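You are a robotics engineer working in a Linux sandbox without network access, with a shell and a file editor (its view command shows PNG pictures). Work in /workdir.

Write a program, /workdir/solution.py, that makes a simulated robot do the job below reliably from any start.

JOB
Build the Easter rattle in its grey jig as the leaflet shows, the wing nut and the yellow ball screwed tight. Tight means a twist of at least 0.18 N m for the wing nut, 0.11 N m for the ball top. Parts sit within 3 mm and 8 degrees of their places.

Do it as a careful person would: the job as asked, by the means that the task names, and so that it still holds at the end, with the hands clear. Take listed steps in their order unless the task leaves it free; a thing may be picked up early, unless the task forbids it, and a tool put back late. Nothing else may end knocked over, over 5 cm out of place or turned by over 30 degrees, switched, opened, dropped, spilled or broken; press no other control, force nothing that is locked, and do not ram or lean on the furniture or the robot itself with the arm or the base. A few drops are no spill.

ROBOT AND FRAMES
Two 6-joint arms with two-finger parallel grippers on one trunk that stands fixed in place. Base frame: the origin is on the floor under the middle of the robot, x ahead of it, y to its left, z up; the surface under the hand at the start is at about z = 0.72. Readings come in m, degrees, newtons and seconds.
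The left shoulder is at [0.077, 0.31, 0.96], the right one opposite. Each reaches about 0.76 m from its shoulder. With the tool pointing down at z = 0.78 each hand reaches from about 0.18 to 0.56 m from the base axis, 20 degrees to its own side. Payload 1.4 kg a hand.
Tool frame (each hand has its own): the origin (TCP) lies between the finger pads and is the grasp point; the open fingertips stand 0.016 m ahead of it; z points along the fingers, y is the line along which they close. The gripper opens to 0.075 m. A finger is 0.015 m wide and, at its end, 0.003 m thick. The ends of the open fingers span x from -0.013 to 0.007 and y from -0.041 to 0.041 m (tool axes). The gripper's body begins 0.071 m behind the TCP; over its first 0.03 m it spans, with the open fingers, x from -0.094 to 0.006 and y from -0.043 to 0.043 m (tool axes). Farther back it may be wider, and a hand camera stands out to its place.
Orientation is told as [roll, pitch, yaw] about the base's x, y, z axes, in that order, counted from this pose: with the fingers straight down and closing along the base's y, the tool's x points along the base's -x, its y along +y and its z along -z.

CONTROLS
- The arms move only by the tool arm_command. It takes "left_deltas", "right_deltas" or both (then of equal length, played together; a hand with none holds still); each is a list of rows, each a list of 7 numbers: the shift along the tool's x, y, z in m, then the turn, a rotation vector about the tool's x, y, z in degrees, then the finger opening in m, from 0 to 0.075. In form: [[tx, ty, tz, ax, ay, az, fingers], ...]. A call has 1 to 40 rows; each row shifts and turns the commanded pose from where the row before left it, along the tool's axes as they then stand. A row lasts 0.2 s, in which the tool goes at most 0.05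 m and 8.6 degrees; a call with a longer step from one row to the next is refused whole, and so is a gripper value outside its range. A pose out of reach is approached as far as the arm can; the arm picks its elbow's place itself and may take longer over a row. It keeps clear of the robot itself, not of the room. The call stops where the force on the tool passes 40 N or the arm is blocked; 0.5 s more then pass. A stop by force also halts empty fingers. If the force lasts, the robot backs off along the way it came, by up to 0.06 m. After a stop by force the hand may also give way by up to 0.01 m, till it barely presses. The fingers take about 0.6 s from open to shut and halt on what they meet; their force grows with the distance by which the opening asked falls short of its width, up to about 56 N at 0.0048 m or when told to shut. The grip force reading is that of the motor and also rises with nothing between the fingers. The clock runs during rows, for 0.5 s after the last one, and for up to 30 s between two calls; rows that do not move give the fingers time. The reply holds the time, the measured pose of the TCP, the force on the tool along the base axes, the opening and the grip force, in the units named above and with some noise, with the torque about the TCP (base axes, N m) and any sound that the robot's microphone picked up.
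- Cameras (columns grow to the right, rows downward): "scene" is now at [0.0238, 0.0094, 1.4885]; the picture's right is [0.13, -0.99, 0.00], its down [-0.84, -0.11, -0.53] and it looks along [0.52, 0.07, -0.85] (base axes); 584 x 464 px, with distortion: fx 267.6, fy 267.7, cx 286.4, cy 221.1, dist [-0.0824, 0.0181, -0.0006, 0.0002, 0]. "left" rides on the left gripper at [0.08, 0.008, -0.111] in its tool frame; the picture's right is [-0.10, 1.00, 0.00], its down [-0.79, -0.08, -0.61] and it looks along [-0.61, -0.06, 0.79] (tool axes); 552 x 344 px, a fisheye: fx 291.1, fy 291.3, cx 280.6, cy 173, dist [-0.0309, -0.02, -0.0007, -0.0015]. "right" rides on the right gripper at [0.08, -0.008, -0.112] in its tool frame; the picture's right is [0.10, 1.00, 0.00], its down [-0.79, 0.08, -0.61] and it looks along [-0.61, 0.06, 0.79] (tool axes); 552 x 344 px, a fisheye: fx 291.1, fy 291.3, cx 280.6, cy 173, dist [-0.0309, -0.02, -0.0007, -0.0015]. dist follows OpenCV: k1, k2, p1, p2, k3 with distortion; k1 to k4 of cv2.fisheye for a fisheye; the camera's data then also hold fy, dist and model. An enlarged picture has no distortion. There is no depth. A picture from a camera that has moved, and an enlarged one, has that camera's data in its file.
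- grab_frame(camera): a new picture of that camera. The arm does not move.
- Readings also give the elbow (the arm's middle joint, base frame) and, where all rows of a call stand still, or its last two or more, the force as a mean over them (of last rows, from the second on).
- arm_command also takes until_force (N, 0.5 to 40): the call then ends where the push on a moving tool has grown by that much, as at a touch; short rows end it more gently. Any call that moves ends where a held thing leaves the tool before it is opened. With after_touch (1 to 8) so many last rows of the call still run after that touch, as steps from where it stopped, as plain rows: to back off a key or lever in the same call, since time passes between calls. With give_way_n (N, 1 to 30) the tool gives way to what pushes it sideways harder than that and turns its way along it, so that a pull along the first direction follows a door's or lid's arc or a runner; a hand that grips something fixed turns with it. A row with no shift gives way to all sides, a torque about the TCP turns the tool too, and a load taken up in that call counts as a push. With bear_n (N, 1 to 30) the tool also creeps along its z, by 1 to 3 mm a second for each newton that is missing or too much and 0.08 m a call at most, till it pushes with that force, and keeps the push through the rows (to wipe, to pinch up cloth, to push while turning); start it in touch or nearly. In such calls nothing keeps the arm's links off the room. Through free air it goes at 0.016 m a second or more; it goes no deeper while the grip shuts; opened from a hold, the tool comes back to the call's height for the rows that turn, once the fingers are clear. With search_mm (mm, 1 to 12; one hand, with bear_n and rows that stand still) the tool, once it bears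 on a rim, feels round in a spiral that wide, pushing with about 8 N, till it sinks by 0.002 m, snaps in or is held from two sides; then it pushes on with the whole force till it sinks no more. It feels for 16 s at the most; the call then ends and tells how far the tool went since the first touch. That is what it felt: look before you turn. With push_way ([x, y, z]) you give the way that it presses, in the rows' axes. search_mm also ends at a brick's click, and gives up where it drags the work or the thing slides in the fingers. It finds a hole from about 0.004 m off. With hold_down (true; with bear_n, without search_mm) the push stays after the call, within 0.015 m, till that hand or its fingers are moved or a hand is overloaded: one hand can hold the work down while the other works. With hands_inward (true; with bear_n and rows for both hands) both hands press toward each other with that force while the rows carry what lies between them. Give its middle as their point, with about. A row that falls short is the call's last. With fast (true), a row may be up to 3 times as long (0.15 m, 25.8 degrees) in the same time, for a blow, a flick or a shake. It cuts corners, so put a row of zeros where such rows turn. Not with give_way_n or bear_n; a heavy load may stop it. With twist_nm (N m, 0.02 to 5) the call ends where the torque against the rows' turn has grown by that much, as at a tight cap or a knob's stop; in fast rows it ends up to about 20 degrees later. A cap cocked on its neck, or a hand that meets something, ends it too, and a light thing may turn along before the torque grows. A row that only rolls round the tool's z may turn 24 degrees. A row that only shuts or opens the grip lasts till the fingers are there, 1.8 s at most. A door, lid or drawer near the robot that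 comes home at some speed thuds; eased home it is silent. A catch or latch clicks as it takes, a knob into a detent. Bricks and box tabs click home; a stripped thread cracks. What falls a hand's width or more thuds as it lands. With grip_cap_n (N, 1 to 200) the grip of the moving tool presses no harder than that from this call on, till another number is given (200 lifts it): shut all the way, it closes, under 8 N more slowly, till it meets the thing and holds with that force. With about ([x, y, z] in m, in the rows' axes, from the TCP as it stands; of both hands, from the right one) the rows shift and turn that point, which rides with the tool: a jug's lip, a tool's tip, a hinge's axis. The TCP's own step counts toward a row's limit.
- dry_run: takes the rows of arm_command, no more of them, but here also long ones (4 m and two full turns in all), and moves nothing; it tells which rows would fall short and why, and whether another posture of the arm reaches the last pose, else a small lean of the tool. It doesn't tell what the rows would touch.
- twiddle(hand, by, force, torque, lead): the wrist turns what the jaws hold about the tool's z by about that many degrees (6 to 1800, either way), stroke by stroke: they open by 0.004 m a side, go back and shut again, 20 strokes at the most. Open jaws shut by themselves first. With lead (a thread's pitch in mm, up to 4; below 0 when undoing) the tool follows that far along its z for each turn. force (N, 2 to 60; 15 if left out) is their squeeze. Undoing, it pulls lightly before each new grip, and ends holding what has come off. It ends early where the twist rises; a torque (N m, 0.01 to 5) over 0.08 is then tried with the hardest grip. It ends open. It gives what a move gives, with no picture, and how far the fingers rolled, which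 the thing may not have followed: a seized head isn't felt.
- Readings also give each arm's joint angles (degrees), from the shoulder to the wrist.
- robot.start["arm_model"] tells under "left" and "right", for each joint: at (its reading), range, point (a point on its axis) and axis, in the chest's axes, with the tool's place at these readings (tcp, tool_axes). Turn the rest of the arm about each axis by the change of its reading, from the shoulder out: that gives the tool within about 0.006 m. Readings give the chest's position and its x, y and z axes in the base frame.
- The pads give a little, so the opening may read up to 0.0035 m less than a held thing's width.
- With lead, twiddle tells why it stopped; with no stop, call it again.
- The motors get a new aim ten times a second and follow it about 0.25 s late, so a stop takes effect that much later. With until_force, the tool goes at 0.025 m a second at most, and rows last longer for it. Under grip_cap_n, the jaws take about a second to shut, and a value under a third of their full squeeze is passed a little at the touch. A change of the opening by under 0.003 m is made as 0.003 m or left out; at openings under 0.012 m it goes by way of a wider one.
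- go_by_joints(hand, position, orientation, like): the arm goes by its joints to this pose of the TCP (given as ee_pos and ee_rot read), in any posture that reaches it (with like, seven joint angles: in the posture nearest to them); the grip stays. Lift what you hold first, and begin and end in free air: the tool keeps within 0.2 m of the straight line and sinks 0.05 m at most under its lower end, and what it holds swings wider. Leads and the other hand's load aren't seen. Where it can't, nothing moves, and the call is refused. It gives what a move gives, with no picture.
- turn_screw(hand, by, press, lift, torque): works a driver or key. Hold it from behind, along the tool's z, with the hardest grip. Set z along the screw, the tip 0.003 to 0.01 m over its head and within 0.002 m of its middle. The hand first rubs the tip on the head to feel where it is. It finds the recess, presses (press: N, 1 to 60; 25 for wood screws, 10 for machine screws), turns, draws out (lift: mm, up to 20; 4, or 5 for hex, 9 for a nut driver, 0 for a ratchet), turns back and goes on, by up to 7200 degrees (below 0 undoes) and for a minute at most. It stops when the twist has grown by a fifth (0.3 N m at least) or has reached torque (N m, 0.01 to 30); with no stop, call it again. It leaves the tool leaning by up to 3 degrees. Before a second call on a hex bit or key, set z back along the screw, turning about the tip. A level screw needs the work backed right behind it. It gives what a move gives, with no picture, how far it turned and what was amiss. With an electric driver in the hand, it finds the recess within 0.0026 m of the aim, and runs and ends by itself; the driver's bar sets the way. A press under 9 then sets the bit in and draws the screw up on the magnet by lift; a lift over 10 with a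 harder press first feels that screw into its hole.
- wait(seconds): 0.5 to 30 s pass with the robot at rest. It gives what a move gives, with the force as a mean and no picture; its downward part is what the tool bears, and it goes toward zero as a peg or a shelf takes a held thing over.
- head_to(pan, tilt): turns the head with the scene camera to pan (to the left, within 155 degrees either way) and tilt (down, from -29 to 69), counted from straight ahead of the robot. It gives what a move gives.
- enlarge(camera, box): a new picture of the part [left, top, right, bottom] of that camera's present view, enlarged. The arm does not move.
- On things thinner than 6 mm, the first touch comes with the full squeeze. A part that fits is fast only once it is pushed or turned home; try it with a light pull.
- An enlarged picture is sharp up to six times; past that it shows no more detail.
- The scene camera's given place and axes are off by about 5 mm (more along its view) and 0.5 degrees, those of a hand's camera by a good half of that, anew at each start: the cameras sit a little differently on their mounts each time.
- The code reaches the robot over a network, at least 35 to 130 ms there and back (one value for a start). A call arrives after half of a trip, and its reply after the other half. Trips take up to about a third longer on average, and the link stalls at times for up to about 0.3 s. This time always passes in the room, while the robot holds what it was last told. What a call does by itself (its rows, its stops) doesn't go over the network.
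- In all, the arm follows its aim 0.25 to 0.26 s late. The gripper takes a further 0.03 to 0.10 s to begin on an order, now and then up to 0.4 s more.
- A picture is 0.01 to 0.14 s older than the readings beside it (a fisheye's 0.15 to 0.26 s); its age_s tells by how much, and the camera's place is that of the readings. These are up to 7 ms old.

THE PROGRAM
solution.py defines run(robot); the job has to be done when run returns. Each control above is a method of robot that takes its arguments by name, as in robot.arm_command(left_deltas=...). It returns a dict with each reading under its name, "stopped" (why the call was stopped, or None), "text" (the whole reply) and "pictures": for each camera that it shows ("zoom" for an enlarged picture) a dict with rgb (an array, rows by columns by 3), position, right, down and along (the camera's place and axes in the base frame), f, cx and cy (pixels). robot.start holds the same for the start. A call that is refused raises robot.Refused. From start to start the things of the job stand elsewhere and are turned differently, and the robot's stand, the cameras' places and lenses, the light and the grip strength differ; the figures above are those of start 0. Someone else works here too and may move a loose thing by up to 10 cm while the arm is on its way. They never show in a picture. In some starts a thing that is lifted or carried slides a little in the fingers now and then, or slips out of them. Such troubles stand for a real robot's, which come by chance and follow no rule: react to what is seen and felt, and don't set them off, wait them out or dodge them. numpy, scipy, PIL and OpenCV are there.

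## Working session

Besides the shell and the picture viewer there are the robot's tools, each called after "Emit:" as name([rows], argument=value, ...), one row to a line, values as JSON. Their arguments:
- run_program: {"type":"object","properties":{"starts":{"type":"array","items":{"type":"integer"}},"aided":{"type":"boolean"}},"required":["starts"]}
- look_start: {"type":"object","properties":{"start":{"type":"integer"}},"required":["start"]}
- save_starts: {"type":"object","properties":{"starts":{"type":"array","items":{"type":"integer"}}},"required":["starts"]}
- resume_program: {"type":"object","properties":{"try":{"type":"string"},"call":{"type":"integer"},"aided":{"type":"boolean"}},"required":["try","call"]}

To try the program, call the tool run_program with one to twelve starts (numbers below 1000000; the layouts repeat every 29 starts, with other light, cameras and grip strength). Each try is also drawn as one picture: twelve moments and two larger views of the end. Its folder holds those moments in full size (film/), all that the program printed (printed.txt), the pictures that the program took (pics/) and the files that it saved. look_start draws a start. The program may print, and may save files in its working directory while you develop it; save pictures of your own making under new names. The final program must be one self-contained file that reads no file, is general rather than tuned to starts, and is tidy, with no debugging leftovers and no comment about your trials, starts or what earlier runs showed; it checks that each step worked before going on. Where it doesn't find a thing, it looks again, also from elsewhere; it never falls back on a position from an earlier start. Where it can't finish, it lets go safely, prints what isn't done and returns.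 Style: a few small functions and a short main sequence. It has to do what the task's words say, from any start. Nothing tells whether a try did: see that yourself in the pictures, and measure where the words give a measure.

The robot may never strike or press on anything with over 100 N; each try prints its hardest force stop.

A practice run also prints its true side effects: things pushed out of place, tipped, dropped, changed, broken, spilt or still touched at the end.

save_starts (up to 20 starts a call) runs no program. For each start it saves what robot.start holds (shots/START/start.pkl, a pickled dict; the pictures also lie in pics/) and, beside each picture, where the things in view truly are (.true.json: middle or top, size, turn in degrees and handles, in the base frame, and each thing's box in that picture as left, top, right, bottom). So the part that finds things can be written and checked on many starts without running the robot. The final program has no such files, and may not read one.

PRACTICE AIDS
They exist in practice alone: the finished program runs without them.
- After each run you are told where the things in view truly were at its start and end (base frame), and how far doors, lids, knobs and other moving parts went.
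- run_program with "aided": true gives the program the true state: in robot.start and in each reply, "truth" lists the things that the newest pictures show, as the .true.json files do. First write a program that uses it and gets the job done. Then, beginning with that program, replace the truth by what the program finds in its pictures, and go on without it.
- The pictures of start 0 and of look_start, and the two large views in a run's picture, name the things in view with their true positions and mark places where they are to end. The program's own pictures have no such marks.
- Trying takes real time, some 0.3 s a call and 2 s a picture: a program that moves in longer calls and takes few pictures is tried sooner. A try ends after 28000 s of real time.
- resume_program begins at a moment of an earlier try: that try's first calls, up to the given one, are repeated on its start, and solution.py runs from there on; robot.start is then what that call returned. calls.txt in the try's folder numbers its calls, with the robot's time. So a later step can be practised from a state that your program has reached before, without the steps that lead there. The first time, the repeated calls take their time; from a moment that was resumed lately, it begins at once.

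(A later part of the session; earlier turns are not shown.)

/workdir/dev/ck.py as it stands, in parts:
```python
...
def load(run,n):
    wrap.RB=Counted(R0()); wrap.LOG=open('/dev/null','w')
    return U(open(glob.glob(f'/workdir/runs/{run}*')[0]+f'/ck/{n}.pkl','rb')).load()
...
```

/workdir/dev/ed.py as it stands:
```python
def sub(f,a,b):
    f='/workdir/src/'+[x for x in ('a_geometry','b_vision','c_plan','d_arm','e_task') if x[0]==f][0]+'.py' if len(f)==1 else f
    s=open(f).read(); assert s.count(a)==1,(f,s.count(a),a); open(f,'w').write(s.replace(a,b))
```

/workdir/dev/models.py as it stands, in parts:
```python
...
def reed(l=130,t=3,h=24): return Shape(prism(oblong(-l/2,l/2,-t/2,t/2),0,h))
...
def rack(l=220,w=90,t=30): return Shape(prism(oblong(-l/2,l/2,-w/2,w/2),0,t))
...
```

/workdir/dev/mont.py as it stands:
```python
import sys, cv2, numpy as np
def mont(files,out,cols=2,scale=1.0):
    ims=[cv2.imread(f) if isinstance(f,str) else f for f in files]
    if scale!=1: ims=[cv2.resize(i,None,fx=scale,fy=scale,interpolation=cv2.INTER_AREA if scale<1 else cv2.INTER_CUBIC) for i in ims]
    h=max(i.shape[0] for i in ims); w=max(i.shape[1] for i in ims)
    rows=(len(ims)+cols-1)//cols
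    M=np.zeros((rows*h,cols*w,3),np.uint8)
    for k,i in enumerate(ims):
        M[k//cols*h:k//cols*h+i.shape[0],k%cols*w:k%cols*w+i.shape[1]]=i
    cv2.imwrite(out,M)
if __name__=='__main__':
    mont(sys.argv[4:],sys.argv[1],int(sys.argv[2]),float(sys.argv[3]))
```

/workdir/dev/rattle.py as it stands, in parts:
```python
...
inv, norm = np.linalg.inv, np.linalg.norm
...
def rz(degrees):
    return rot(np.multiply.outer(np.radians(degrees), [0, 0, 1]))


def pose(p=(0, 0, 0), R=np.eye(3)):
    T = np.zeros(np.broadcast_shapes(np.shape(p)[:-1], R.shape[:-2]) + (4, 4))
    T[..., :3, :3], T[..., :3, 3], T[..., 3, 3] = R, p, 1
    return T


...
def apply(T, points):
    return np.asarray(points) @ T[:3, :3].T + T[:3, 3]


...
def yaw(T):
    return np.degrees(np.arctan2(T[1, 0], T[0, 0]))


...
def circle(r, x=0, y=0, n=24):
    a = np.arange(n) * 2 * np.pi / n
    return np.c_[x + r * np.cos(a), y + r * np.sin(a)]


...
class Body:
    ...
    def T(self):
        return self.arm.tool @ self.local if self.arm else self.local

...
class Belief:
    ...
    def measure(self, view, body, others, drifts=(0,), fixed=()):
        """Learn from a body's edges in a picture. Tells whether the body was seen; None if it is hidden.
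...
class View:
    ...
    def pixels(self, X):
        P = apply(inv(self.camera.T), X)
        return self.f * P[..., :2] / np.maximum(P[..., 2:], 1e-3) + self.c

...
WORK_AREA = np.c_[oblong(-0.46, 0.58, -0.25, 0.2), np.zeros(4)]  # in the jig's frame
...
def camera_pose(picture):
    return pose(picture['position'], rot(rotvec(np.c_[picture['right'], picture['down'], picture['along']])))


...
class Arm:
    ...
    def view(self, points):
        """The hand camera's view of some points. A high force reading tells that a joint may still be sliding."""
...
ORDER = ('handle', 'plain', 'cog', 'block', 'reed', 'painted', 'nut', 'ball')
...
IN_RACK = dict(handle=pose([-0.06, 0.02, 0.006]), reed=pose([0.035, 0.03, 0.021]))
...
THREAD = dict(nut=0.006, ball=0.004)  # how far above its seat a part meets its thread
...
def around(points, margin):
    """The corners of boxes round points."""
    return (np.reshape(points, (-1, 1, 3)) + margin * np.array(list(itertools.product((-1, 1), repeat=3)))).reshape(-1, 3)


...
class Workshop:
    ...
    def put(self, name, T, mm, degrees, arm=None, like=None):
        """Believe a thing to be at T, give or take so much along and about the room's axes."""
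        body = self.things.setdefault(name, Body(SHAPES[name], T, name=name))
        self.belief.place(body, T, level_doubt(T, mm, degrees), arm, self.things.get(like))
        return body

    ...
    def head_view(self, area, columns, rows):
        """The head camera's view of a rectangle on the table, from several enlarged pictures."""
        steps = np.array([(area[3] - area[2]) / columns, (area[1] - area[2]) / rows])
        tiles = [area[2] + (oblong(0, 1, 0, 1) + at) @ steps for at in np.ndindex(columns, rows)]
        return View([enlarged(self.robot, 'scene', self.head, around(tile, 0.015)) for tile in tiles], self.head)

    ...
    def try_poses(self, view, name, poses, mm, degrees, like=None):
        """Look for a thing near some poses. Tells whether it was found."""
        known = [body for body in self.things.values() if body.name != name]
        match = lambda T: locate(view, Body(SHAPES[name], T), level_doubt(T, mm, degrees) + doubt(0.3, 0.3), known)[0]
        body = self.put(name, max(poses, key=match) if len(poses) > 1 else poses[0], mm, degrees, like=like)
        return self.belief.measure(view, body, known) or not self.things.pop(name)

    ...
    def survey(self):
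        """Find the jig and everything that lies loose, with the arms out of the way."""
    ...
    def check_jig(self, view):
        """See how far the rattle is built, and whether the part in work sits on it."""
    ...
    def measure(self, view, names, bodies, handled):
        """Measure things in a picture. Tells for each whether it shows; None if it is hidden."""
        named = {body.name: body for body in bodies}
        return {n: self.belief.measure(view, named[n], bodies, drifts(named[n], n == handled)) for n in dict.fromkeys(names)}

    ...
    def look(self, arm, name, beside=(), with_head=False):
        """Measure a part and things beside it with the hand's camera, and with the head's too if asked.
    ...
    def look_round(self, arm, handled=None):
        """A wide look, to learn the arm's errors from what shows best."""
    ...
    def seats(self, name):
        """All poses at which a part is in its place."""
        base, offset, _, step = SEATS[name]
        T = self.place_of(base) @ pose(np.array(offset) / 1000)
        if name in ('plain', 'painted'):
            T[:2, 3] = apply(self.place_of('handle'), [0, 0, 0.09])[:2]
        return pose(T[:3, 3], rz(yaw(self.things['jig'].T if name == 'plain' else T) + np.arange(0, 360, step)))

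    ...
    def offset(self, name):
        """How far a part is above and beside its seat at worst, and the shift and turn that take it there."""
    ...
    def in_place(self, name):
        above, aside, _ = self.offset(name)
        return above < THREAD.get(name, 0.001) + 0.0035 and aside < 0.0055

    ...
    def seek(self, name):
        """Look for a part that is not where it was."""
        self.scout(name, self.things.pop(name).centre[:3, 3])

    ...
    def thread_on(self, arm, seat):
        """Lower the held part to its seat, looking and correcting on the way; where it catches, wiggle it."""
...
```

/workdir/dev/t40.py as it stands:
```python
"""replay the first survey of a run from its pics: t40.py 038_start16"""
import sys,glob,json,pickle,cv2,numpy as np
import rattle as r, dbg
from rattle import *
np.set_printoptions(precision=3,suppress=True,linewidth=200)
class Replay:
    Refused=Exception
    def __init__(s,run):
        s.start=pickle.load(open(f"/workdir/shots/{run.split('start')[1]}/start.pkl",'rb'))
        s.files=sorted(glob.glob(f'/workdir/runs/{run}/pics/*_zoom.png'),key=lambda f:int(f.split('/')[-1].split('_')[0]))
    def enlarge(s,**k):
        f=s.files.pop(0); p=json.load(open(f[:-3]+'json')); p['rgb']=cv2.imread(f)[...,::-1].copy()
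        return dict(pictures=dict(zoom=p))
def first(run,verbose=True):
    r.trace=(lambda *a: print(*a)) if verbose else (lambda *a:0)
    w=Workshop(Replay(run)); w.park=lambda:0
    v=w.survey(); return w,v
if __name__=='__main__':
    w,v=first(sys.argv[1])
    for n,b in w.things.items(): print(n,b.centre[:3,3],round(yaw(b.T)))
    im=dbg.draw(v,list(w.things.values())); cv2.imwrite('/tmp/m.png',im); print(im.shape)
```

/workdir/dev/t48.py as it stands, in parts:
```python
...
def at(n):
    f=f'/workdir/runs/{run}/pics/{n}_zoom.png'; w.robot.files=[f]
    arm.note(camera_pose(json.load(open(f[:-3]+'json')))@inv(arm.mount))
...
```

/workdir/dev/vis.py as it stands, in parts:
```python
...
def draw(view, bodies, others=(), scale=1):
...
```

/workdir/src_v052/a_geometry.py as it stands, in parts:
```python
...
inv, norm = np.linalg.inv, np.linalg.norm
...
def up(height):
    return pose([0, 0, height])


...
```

View /tmp/m.png

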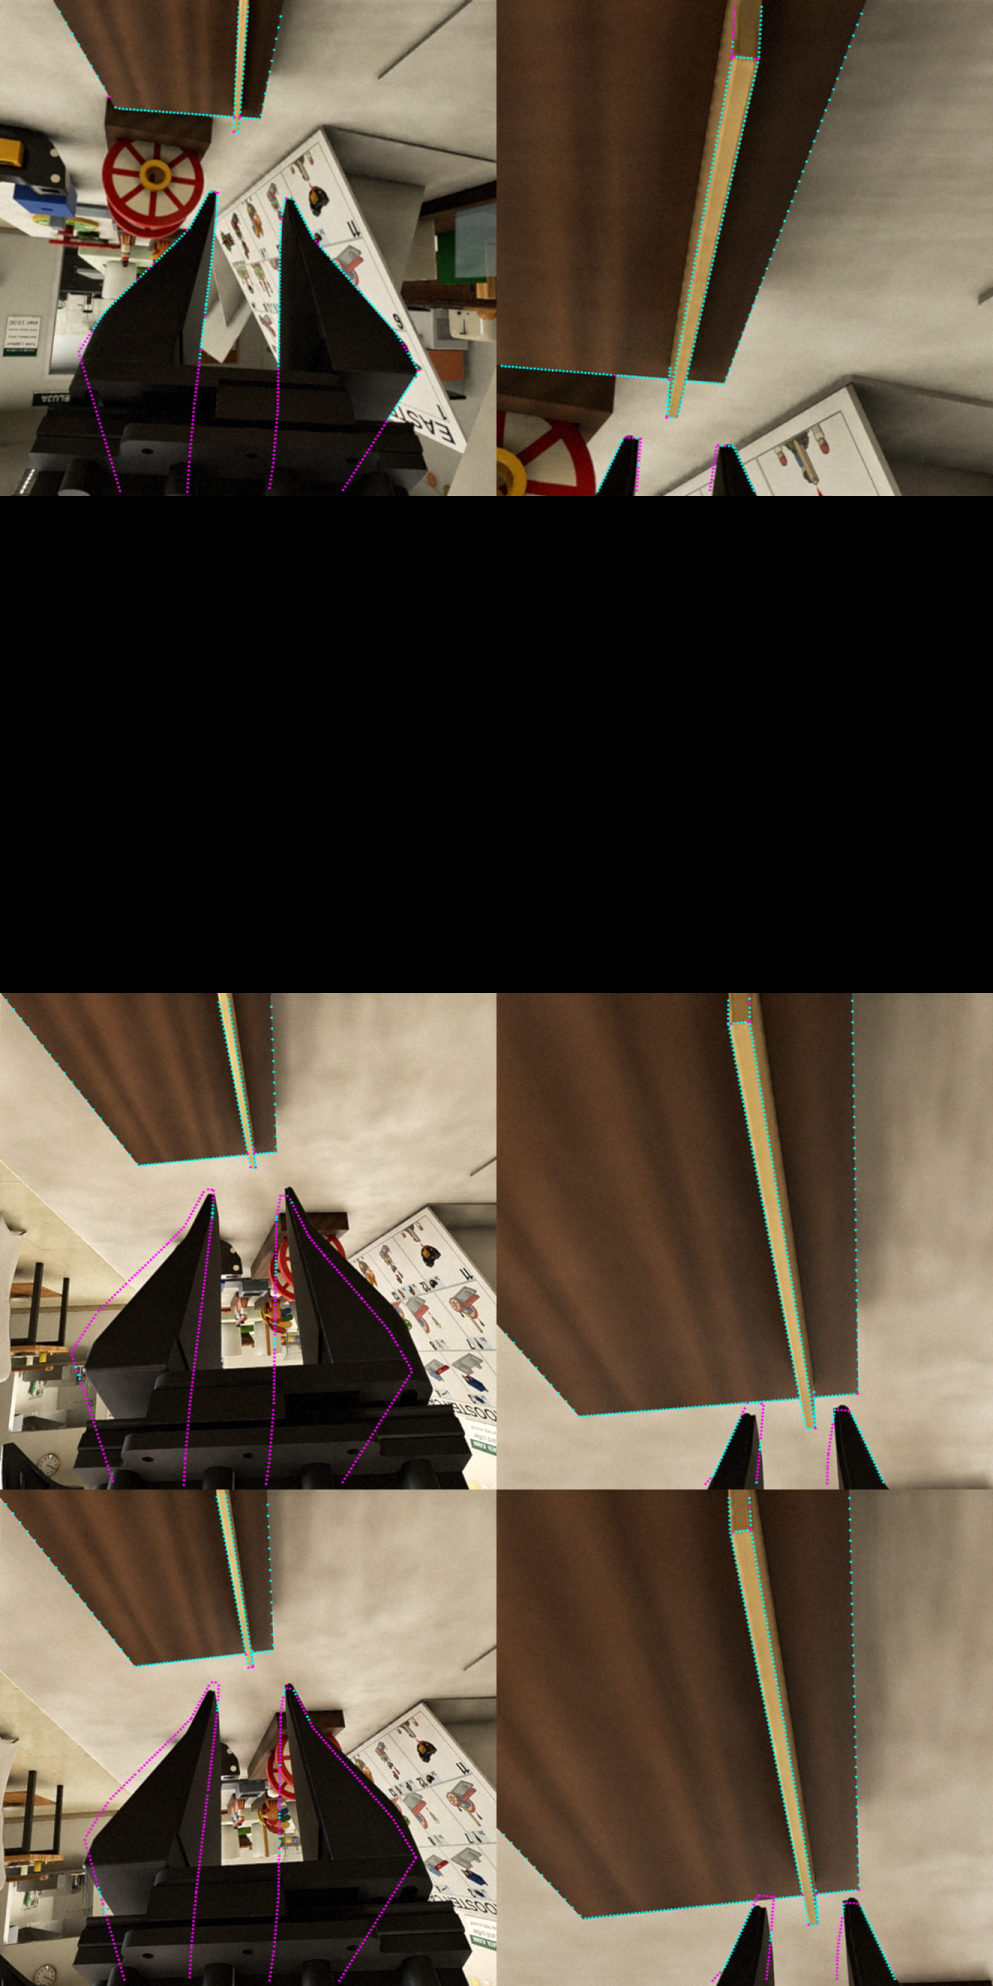

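```bash
cd /workdir/runs; grep -H "look head" 0[34]*/log.txt | grep -o "^[^/]*\|block [0-9.]* [0-9./]*; reed!* [0-9.]* [0-9./]*; [a-z]*" | grep -B1 "^block" | grep -v "^--" | paste - - | awk '{print $1,$5,$6,$7,$8}' | grep -v "painted$" | tail -50
```

```text
031_start36 reed 0.61 1.0/0.3; handle
031_start39 reed! 0.24 0.6/1.6; nut
044_start49 reed! 0.35 0.1/2.3; rack
```

```bash
cd /workdir/dev; export PYTHONPATH=.:$PYTHONPATH OMP_NUM_THREADS=1 OPENBLAS_NUM_THREADS=1; cat > t49.py <<'E'
"""replay a later survey: t49.py run firstpic ndone"""
import sys,copy,os,t40
from t40 import *
run,n0,nd=sys.argv[1],int(sys.argv[2]),int(sys.argv[3])
w,v=first(run,False)
def md(d): return np.r_[d[:3]*1000,np.degrees(d[3:])].round(1)
for n in ORDER[:nd]:
    w.put(n,w.seats(n)[0],1,1,like='jig'); w.done.append(n); w.tried[n].append(0)
w.robot.files=[f'/workdir/runs/{run}/pics/{n}_zoom.png' for n in range(n0,n0+8)]
area=apply(w.things['jig'].T,WORK_AREA); v=w.head_view(area,4,2)
w.check_jig(v); w.check_jig(v)
r.NOTE=lambda body,fits,best,seen: print('    ',body.name,[(round(f[0],2),md(f[1]).tolist()) for f in fits],best,seen)
r.trace=print
name=ORDER[nd]; del w.things[name]; w.tried[name].append(0)
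if hasattr(w,'brought'): w.brought.add(name)
w.head_view=lambda *a: v
w.survey(); print(w.done, name in w.things and w.in_place(name))
im=dbg.draw(v,[w.things[n] for n in ORDER[:nd+1] if n in w.things]); uv=v.pixels(around(w.seats('reed')[0][:3,3],.11)); lo,hi=uv.min(0).astype(int).clip(0),uv.max(0).astype(int)
import mont; mont.mont([i[lo[1]:hi[1],lo[0]:hi[0]] for i in (v.rgb[...,::-1],im)],sys.argv[4] if len(sys.argv)>4 else '/tmp/m.png',2,1.4)
E
python t49.py 052_start749 435 4 /tmp/a.png; python t49.py 052_start924 542 4 /tmp/b.png; python mont.py /tmp/m.png 1 1 /tmp/a.png /tmp/b.png
```

```text
     jig [(np.float64(0.74), [0.0, -0.0, 0.0, -0.1, 0.1, -0.0])] 0 True
     handle [(np.float64(0.48), [0.1, -0.1, -0.0, 0.0, -0.0, 0.5])] 0 True
     plain [(np.float64(0.79), [0.0, -0.0, 0.1, -0.1, 0.0, 0.0])] 0 True
     cog [(np.float64(0.56), [0.0, -0.0, 0.0, -0.0, -0.0, 0.1])] 0 True
     block [(np.float64(0.87), [0.0, 0.0, -0.0, -0.1, -0.0, -0.0])] 0 True
     reed [(np.float64(0.47), [1.0, 0.7, -0.0, 0.0, 0.0, -0.2])] 0 True
     painted [(np.float64(0.84), [-0.0, 0.1, -0.0, 0.1, -0.0, -0.0])] 0 True
     ball [(np.float64(0.87), [0.0, 0.0, -0.0, 0.0, -0.0, 0.0])] 0 True
     rack [(np.float64(0.94), [0.1, 0.8, 0.2, -0.1, 0.0, 0.3])] 0 True
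     rest [(np.float64(0.74), [-0.2, 0.2, -0.4, -0.2, 0.0, 0.1])] 0 True
     nut [(np.float64(0.7), [-0.0, -0.0, 0.0, 0.0, -0.0, -0.1])] 0 True
     reed [(np.float64(0.43), [1.0, 0.1, -0.0, 0.0, -0.0, -0.1])] 0 True
['handle', 'plain', 'cog', 'block'] True
     jig [(np.float64(0.78), [0.0, 0.0, -0.0, 0.0, 0.0, 0.0])] 0 True
     handle [(np.float64(0.7), [-0.1, 0.0, -0.0, 0.0, -0.0, 1.6])] 0 True
     plain [(np.float64(0.77), [-0.0, -0.0, 0.0, -0.0, 0.1, 0.0])] 0 True
     cog [(np.float64(0.7), [-0.0, 0.0, 0.0, 0.0, -0.0, 0.0])] 0 True
     block [(np.float64(0.83), [-0.0, 0.0, -0.0, 0.0, 0.1, 0.0])] 0 True
     reed [(np.float64(0.31), [-0.3, -1.6, 0.0, 0.0, -0.0, -0.3])] 0 False
     painted [(np.float64(0.89), [0.0, -0.0, 0.1, 0.1, 0.1, 0.0])] 0 True
     ball [(np.float64(0.94), [0.0, 0.0, -0.0, 0.0, -0.0, 0.2])] 0 True
     rack [(np.float64(0.9), [-0.2, -0.3, 0.3, 0.0, -0.1, 0.1])] 0 True
     rest [(np.float64(0.73), [-0.2, 0.2, -0.2, -0.1, -0.0, 0.1])] 0 True
     nut [(np.float64(0.71), [-0.2, -0.0, 0.1, 0.4, 0.1, -0.1])] 0 True
search reed 0.06534210799458544 [0.006 0.002 1.   ]
     reed [(np.float64(0.9), [0.0, 0.0, 0.0, 0.0, -0.1, -0.1])] 0 True
['handle', 'plain', 'cog', 'block'] False
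```

View /tmp/m.png

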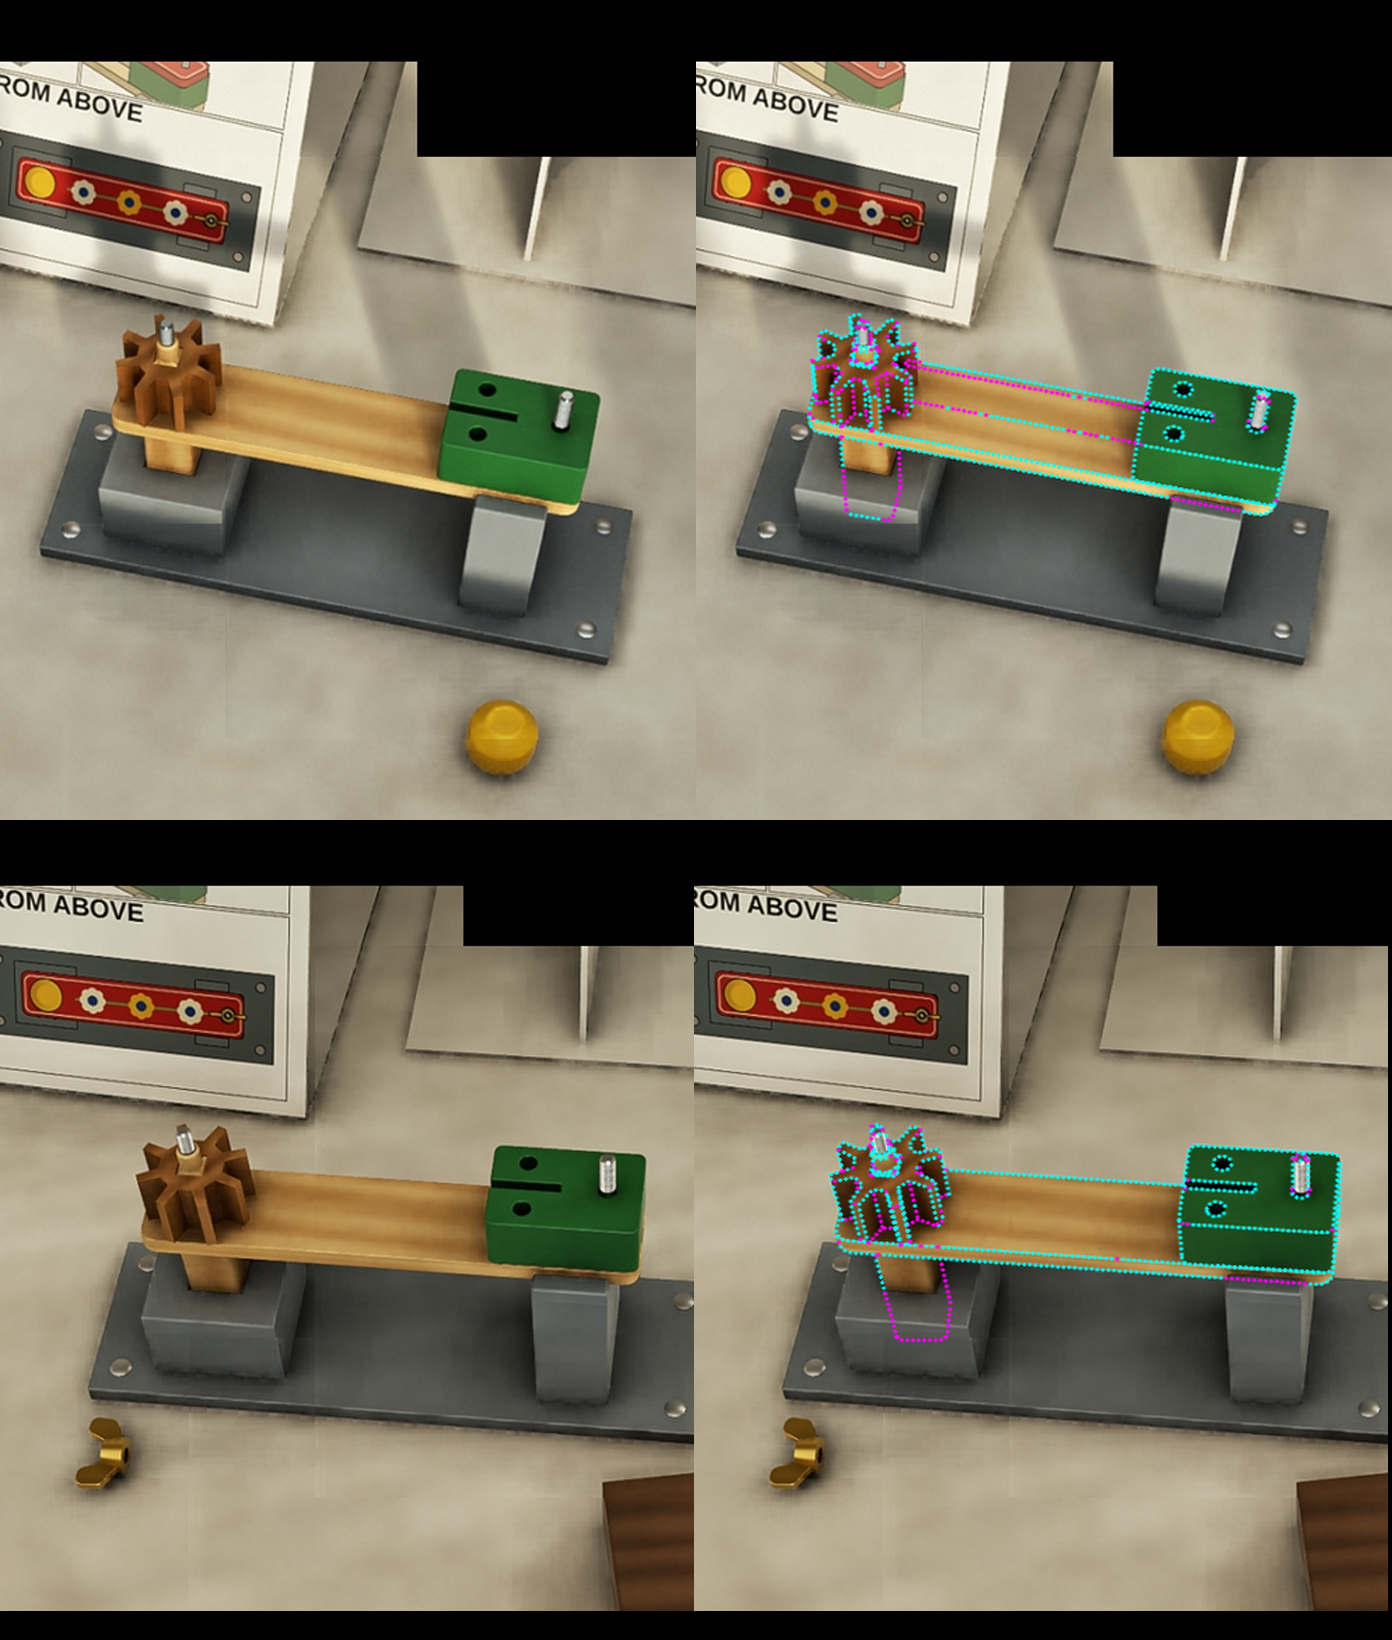

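```bash
cd /workdir/dev; export PYTHONPATH=.:$PYTHONPATH OMP_NUM_THREADS=1 OPENBLAS_NUM_THREADS=1; ls ../shots | tr '\n' ' '; python - <<'E'
import json
for s in (749,924,840):
    t=json.load(open(f'/workdir/shots/{s}/pics/000_scene.true.json'))
    t=t if isinstance(t,list) else t.get('things',t)
    for x in t: print(s,{k:v for k,v in x.items() if k not in('box',)}) if s==840 else 0
E
cat > t50.py <<'E'
import sys,t40,mont
from t40 import *
ims=[]
for run in sys.argv[1:]:
    w,v=first(run,False)
    X=np.mgrid[0.32:-0.06:-0.001,-0.45:0.6:0.001]; P=np.stack([X[1],X[0],0*X[0]],-1)
    uv=v.pixels(apply(w.things['jig'].T,P.reshape(-1,3))).reshape(*P.shape[:2],2)
    im=cv2.remap(v.rgb[...,::-1].copy(),np.float32(uv),None,cv2.INTER_LINEAR)
    for y in (0,.1,.15,.2): cv2.line(im,(0,int(320-y*1000)),(1050,int(320-y*1000)),(255,0,255) if y==.15 else (0,255,255),1)
    for x in range(50,1050,100): cv2.line(im,(x,0),(x,10),(0,255,255),1)
    ims.append(im); print(w.things['jig'].T[:3,3],yaw(w.things['jig'].T),w.pan)
mont.mont(ims,'/tmp/m.png',1,1)
E
python t50.py 052_start749 052_start924 052_start840
```

```text
0 1 10 11 12 13 14 15 16 17 18 19 2 20 21 22 23 24 25 26 27 28 3 4 5 503 6 7 749 8 840 9 924 840 {'name': 'rattle handle', 'centre': [0.547, -0.093, 0.789], 'size': [0.022, 0.022, 0.126], 'yaw': -93.0, 'tilt': 0, 'foot_top_z': [0.726, 0.851]}
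840 {'name': 'plain cheek', 'centre': [0.548, 0.483, 0.76], 'size': [0.2, 0.04, 0.054], 'yaw': 100.0, 'tilt': 8, 'foot_top_z': [0.72, 0.801]}
840 {'name': 'cog wheel', 'centre': [0.343, 0.277, 0.732], 'size': [0.042, 0.042, 0.024], 'yaw': 30.0, 'tilt': 0, 'foot_top_z': [0.72, 0.744]}
840 {'name': 'slotted end block', 'centre': [0.604, 0.245, 0.733], 'size': [0.06, 0.04, 0.026], 'yaw': 96.0, 'tilt': 0, 'foot_top_z': [0.72, 0.745]}
840 {'name': 'wooden reed', 'centre': [0.552, -0.188, 0.753], 'size': [0.13, 0.003, 0.024], 'yaw': -93.0, 'tilt': 0, 'foot_top_z': [0.741, 0.765]}
840 {'name': 'painted cheek', 'centre': [0.433, 0.408, 0.738], 'size': [0.2, 0.04, 0.008], 'yaw': -88.0, 'tilt': 0, 'foot_top_z': [0.734, 0.742]}
840 {'name': 'wing nut', 'centre': [0.425, 0.224, 0.727], 'size': [0.033, 0.014, 0.018], 'yaw': 33.0, 'tilt': 90, 'foot_top_z': [0.72, 0.734]}
840 {'name': 'ball top', 'centre': [0.36, -0.041, 0.734], 'size': [0.03, 0.03, 0.028], 'yaw': 7.0, 'tilt': 0, 'foot_top_z': [0.72, 0.748]}
840 {'name': 'rattle parts block', 'centre': [0.524, -0.151, 0.735], 'size': [0.22, 0.09, 0.03], 'yaw': -93.0, 'tilt': 0, 'foot_top_z': [0.72, 0.75]}
840 {'name': 'cheek rest', 'centre': [0.478, 0.409, 0.727], 'size': [0.13, 0.15, 0.014], 'yaw': -88.0, 'tilt': 0, 'foot_top_z': [0.72, 0.734]}
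840 {'name': 'cart wheel', 'centre': [0.56, -0.37, 0.769], 'size': [0.079, 0.079, 0.022], 'yaw': -90.0, 'tilt': 90, 'foot_top_z': [0.73, 0.809]}
840 {'name': 'rooster body', 'centre': [0.437, -0.445, 0.746], 'size': [0.053, 0.096, 0.052], 'yaw': -90.0, 'tilt': 0, 'foot_top_z': [0.72, 0.772]}
[0.518 0.171 0.718] -89.63214503212095 13.1
[0.572 0.215 0.719] -90.51783541207179 5.2
[0.505 0.221 0.719] -89.99866730896896 16.5
```

View /tmp/m.png

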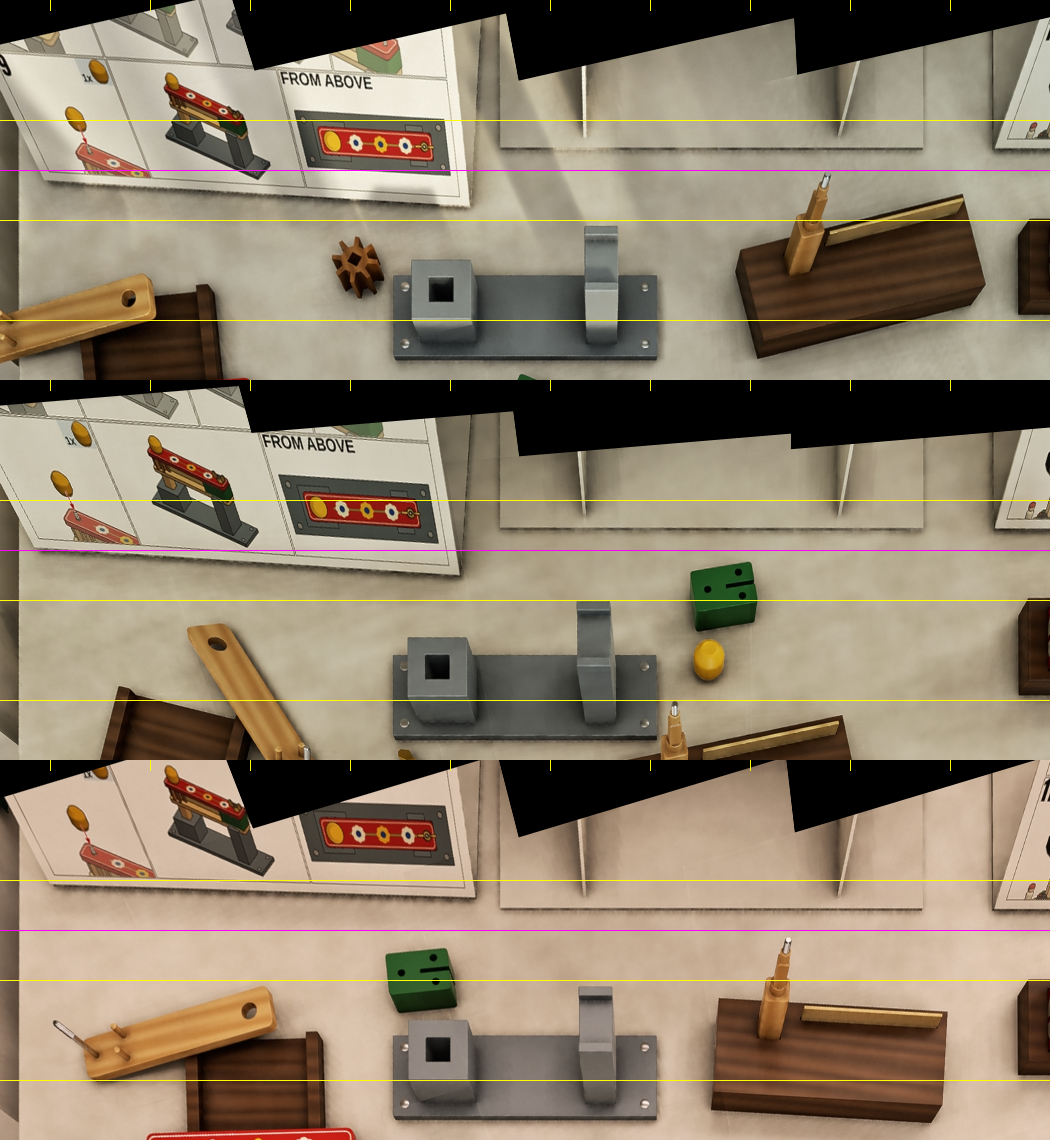

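View /workdir/runs/052_start840/film.png

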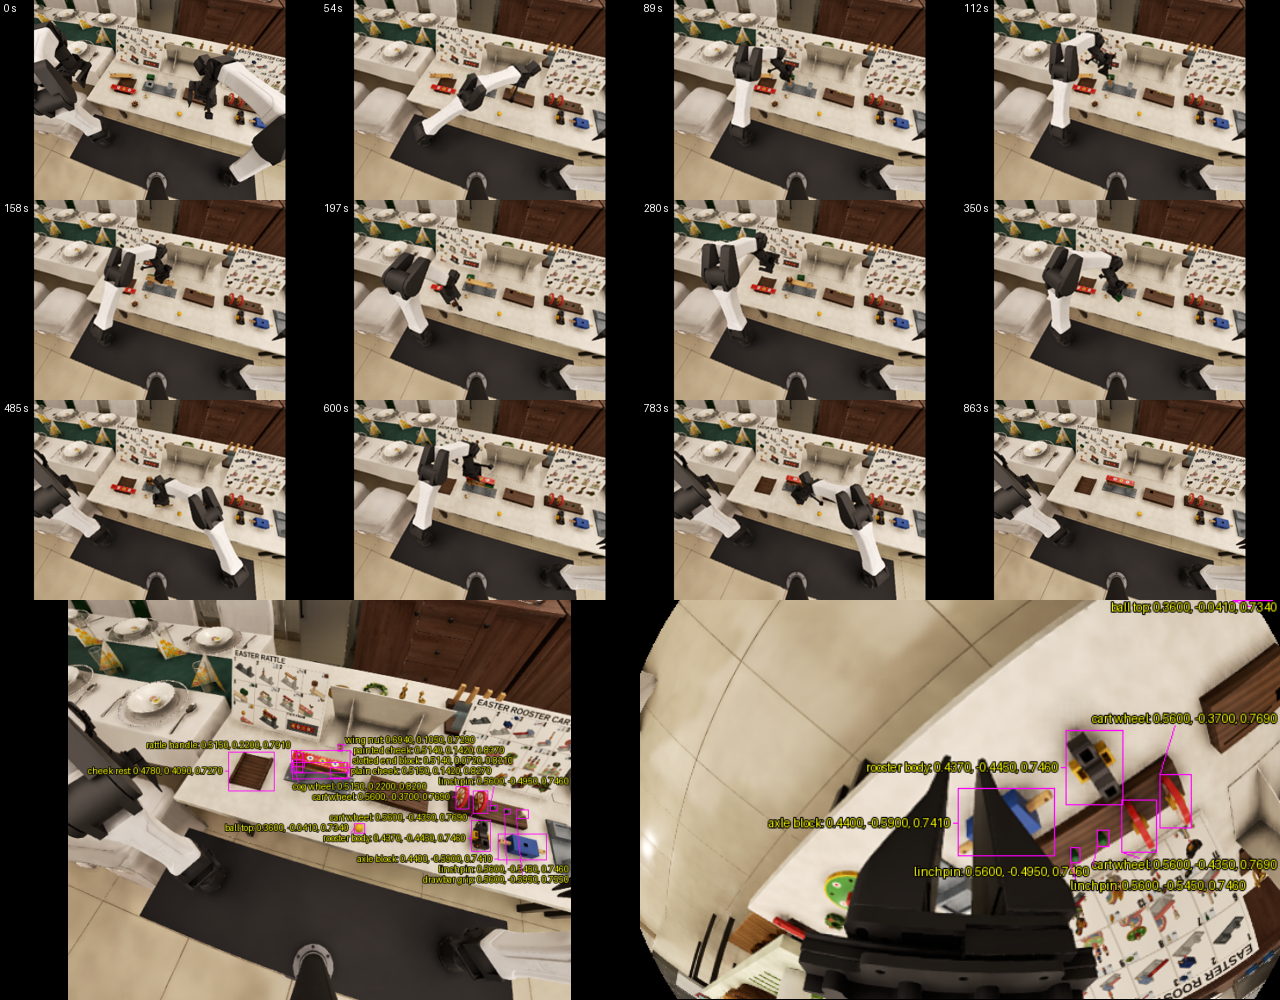

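```bash
cd /workdir/dev; export PYTHONPATH=.:$PYTHONPATH OMP_NUM_THREADS=1 OPENBLAS_NUM_THREADS=1; cat > t51.py <<'E'
import sys,json,pickle,cv2,numpy as np,mont
from rattle import *
J={749:(0.518,0.171),924:(0.572,0.215),840:(0.505,0.221)}
ims=[]
yt,zt=float(sys.argv[1]),float(sys.argv[2])
for s,xy in J.items():
    jig=pose([*xy,.719],rz(-90)); p=pickle.load(open(f'/workdir/shots/{s}/start.pkl','rb'))['pictures']['scene']
    K=np.array([[p['f'],0,p['cx']],[0,p['fy'],p['cy']],[0,0,1]])
    px=lambda X: cv2.projectPoints(apply(inv(camera_pose(p))@jig,np.array(X,float)),np.zeros(3),np.zeros(3),K,np.array(p['dist']))[0][:,0]
    im=cv2.resize(p['rgb'][...,::-1],None,fx=3,fy=3,interpolation=cv2.INTER_CUBIC)
    for X in [[.05,.172,0],[.473,.172,0],[.05,yt,zt],[.473,yt,zt]]+[[x,.183+d,2.5*d] for x in (.135,.389) for d in (0,.02,.04,.06)]:
        cv2.circle(im,tuple(np.int32(px([X])[0]*3+1)),3,(255,0,255),1)
    c=np.int32(px([[.2,.2,.1]])[0]*3); ims.append(im[max(c[1]-200,0):c[1]+200,c[0]-330:c[0]+330])
mont.mont(ims,'/tmp/m.png',2,1)
E
python t51.py 0.23 0.2
```

```text
(no output)
```

View /tmp/m.png

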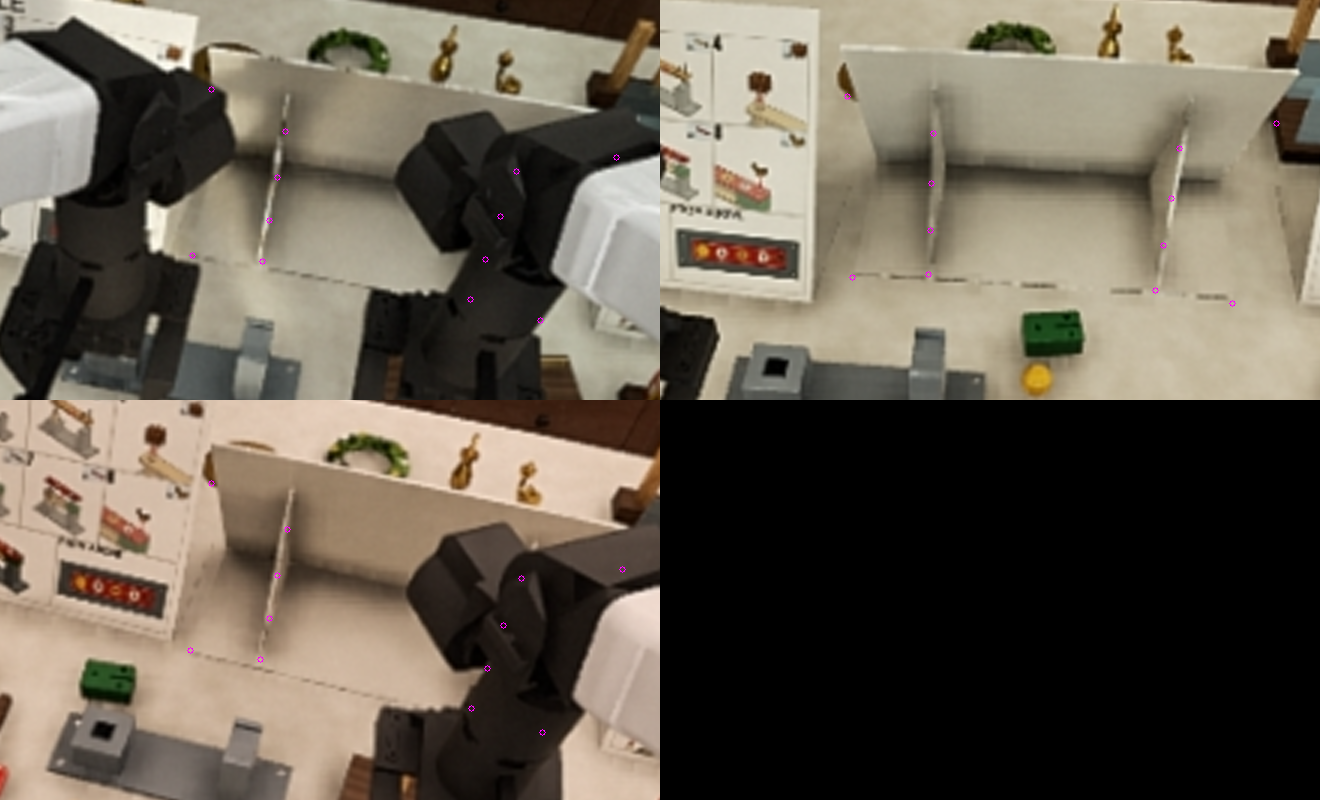

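```bash
cd /workdir/dev; export PYTHONPATH=.:$PYTHONPATH OMP_NUM_THREADS=1 OPENBLAS_NUM_THREADS=1; python - <<'E'
from ed import sub
sub('c',"""MAKESHIFT = 4  # the cost of a grip that is good for carrying a part, but not for fitting it
""","""MAKESHIFT = 4  # the cost of a grip that is good for carrying a part, but not for fitting it
BACKDROP = [  # the leaflets behind the jig and the ribs of a stand: left end, right end and front, in mm from the jig
    (-600, 45, 150), (45, 530, 215), (530, 800, 150), (132, 138, 181), (386, 392, 181)]
""")
sub('c',"""        if bodies:  # the next workplace, and the leaflets behind the work
            height[1160:, 300:] = 0.14
            height = np.maximum(height, np.float32(np.clip((np.arange(900) - 650) * 0.004, 0, 0.3)))
""","""        if bodies:
            height[1160:, 300:] = 0.14  # the next workplace
            for left, right, front in BACKDROP:
                strip = height[600 + left:600 + right]
                strip[:] = np.maximum(strip, np.clip((np.arange(-500, 400) - front) * 0.004, 0, 0.3))
""")
sub('e',"""        self.things, self.done, self.tried = {}, [], {name: [] for name in ORDER}
""","""        self.things, self.done, self.tried = {}, [], {name: [] for name in ORDER}
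        self.brought = set()  # the parts that have been held over their seats
""")
sub('e',"""        for name in filter(self.tried.get, ORDER[len(self.done):][:1]):
            if name not in self.things or self.offset(name)[1] < 0.02:
                rise = THREAD.get(name, 0) / 2
                self.try_poses(view, name, up(rise) @ self.seats(name)[:12], (1, 1, 700 * rise), (0, 0, 3), 'jig')
""","""        for name in self.brought.intersection(ORDER[len(self.done):][:1]):
            if name not in self.things or self.offset(name)[1] < 0.02:
                rise = THREAD.get(name, 0) / 2
                self.try_poses(view, name, up(rise) @ self.seats(name)[:12], (1, 1, 700 * rise), (0, 0, 3), 'jig')
        if 'reed' in self.things and self.in_place('reed') and 'painted' not in self.done and self.slot_is_empty(view):
            del self.things['reed'], self.done[ORDER.index('reed'):]

    def slot_is_empty(self, view):
        \"\"\"Whether nothing lighter than the green block shows in its slot. By its edges, the slot looks like the reed.\"\"\"
        top = np.moveaxis(np.mgrid[0.124:0.14:0.002, -0.005:0.005:0.0005, 0.0255:1][..., 0], 0, -1)
        pixels = np.float32(view.pixels(apply(self.things['block'].T, top)))
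        red, green, _ = max(cv2.remap(view.rgb, pixels, None, cv2.INTER_LINEAR).mean(0), key=sum)
        return red < 0.85 * green
""")
sub('e',"""        seen = [self.measure(view, [name, *beside] if part.arm else [*beside, name], bodies, None if edge_on else name)[name]]
""","""        handled = None if edge_on or 'rack' in beside else name
        seen = [self.measure(view, [name, *beside] if part.arm else [*beside, name], bodies, handled)[name]]
""")
sub('e',"""    def fetching(self, name, ground):
""","""    def in_rack(self, part):
        \"\"\"Whether a part stands in its slot of the rack.\"\"\"
        at = 'rack' in self.things and abs(inv(self.things['rack'].T) @ part.T)
        return norm((at - abs(IN_RACK[part.name]))[:3, 3]) < 0.005

    def fetching(self, name, ground):
""")
sub('e',"""        self.look_round(arm, name)
        for height in (0.035, 0.015, 0.001):""","""        self.look_round(arm, name)
        beside = ['fingers', 'rack'] if name == 'reed' and self.in_rack(part) else ['fingers']
        for height in (0.035, 0.015, 0.001):""")
sub('e',"""not self.look(arm, name, ['fingers']):
                return self.seek(name)""","""not self.look(arm, name, beside):
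                return self.seek(name)""")
sub('e',"""        name = arm.held.name
        self.thread_on(arm, seat)""","""        name = arm.held.name
        self.brought.add(name)
        self.thread_on(arm, seat)""")
E
sed -n 1,58p ../src/a_geometry.py; sed -n 195,225p ../src/a_geometry.py; python build.py; python t49.py 052_start749 435 4 /tmp/a.png; cat ../runs/052_start840/printed.txt; ls ../runs/052_start840/pics | grep zoom.png | sort -n | awk -F_ '{printf "%s ",$1+0}' | python -c "
import sys
a=list(map(int,sys.stdin.read().split())); print([a[i] for i in range(len(a)-7) if a[i+7]-a[i]==7 and (i==0 or a[i]-a[i-1]>1)], a[-1])"
```

```text
"""Build the Easter rattle in its jig with two arms.

Every part has an edge model. The head camera finds the parts, the hand cameras
measure them and the arms' own errors, and a planner picks a grasp that reaches
both the part and its place, by way of the table where one grasp cannot.
"""
import contextlib
import functools
import itertools

import cv2
import numpy as np
from scipy.linalg import block_diag
from scipy.optimize import linprog
from scipy.spatial import cKDTree
from scipy.spatial.transform import Rotation

TABLE = 0.72
inv, norm = np.linalg.inv, np.linalg.norm


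class Trouble(Exception):
    """A step did not work."""


# ---------------------------------------------------------------- poses

def rot(v):
    return Rotation.from_rotvec(np.array(v, float)).as_matrix()


def rotvec(R):
    return Rotation.from_matrix(np.array(R)).as_rotvec()


def rx(degrees):
    return rot(np.multiply.outer(np.radians(degrees), [1, 0, 0]))


def ry(degrees):
    return rot(np.multiply.outer(np.radians(degrees), [0, 1, 0]))


def rz(degrees):
    return rot(np.multiply.outer(np.radians(degrees), [0, 0, 1]))


def pose(p=(0, 0, 0), R=np.eye(3)):
    T = np.zeros(np.broadcast_shapes(np.shape(p)[:-1], R.shape[:-2]) + (4, 4))
    T[..., :3, :3], T[..., :3, 3], T[..., 3, 3] = R, p, 1
    return T


def up(height):
    return pose([0, 0, height])


def apply(T, points):
    pillar, rails = (np.r_[half, np.multiply(half[::-1], [-1, 1])] for half in (pillar, rails))
    wing = [[6.7, 2.2], [14.9, 6.7], [16, 8.1], [16.6, 14.5], [16.1, 16.7], [13.4, 18], [10.2, 18], [8.5, 16.8], [5.1, 9]]
    tooth = np.array([[12.76, -2.5], [21.9, -1.92], [21.9, 1.92], [12.76, 2.5]])
    rim = oblong(118, 178, -20, 20, 3)
    slotted = np.vstack([rim[:10], [[118, 2], [146.15, 2], [146.15, -2], [118, -2]], rim[10:]])
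    cheek = prism(oblong(-22, 178, -20, 20, 6), 0, 8, rounding=0.45)
    return dict(
        jig=Shape(prism(oblong(-54.9, 206.4, -40, 40), 0, 7.6), prism(square(55.65), 7.6, 45.65),
                  prism(square(23.4), 7.6, 45.65, hole=True), prism(pillar, 136.4, 166.4, R=SIDEWAYS)),
        rack=Shape(prism(oblong(-110, 110, -45, 45), 0, 30)),
        rest=Shape(prism(rails, -75, 75, R=FACING)),
        handle=Shape(prism(square(22, 3.15), 0, 72, rounding=1), prism(circle(7.5), 72, 80.3),
                     loft([(square(10.05), 80.3), (square(10.05), 104.3), (square(8.1), 105.4)]),
                     turned([(4.5, 105.4), (4.5, 113.4), (3.45, 114.4)]), turned([(2.9, 114.4), (2.9, 124), (2, 125.5)])),
        plain=Shape(cheek, bore(7.9, 0, 0, 8), turned([(2.93, 8), (2.93, 52.8), (2, 54.1)], 164, 0, 16),
                    *[turned([(2.96, 8), (2.96, 21), (1.85, 22.2)], 132, y, 16) for y in (-11.6, 11.6)]),
        cog=Shape(prism(np.vstack([tooth @ R[:2, :2].T for R in rz(np.arange(22.5, 360, 45))]), 0, 24),
                  prism(square(10.5), 0, 24, hole=True)),
        block=Shape(prism(slotted, 0, 25.5, rounding=0.3), *[bore(3.65, x, y, 25.5) for x, y in ((132, 11.6), (132, -11.6), (164, 0))]),
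        reed=Shape(prism(oblong(-65, 65, -1.5, 1.5), 0, 24, rounding=0.15)),
        painted=Shape(cheek, bore(4.95, 0, 0, 8), bore(3.6, 164, 0, 8), *[decal(circle(4.55, x), 8) for x in (42, 86, 130)],
                      decal(oblong(-19.9, 175.9, -17.15, 17.15, 5.9), 8), decal(oblong(-18.7, 174.7, -15.85, 15.85, 4.55), 8)),
        nut=Shape(turned([(7.5, 0), (6, 9.1)]), bore(3.3, 0, 0, 9.1),
                  *[prism(wing, -1.65, 1.65, R=rz(a) @ FACING, rounding=0.3) for a in (0, 180)]),
        ball=Shape(turned([(11, 0), (15, 7), (14.85, 19.9), (8.4, 27.5)]), creases=False))


SHAPES = part_shapes()


@functools.lru_cache(None)
     jig [(np.float64(0.74), [0.0, -0.0, 0.0, -0.1, 0.1, -0.0])] 0 True
     handle [(np.float64(0.48), [0.1, -0.1, -0.0, 0.0, -0.0, 0.5])] 0 True
     plain [(np.float64(0.79), [0.0, -0.0, 0.1, -0.1, 0.0, 0.0])] 0 True
     cog [(np.float64(0.56), [0.0, -0.0, 0.0, -0.0, -0.0, 0.1])] 0 True
     block [(np.float64(0.87), [0.0, 0.0, -0.0, -0.1, -0.0, -0.0])] 0 True
     reed [(np.float64(0.47), [1.0, 0.7, -0.0, 0.0, 0.0, -0.2])] 0 True
     painted [(np.float64(0.84), [-0.0, 0.1, -0.0, 0.1, -0.0, -0.0])] 0 True
     ball [(np.float64(0.87), [0.0, 0.0, -0.0, 0.0, -0.0, 0.0])] 0 True
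     rack [(np.float64(0.94), [0.1, 0.8, 0.2, -0.1, 0.0, 0.3])] 0 True
     rest [(np.float64(0.74), [-0.2, 0.2, -0.4, -0.2, 0.0, 0.1])] 0 True
     nut [(np.float64(0.7), [-0.0, -0.0, 0.0, 0.0, -0.0, -0.1])] 0 True
search reed 0.06906181551646884 [0.023 1.    0.009]
     reed [(0.0, [0.0, -0.2, 1.4, -0.0, -0.1, -0.1])] 0 False
['handle', 'plain', 'cog', 'block'] False
Trouble: the left arm was stopped: stopped in row 8 (left hand): the held thing left the tool; the commanded pose is now the measured one
Trouble: the right arm was stopped: stopped in row 8 (right hand): the held thing left the tool; the commanded pose is now the measured one
Trouble: no grasp reaches the nut
Trouble: no grasp reaches the nut
Trouble: no grasp reaches the nut
Trouble: no grasp reaches the nut
Trouble: no grasp reaches the nut
Trouble: no grasp reaches the nut
Not done: nut, ball
[9, 364, 811, 820, 830] 868
```

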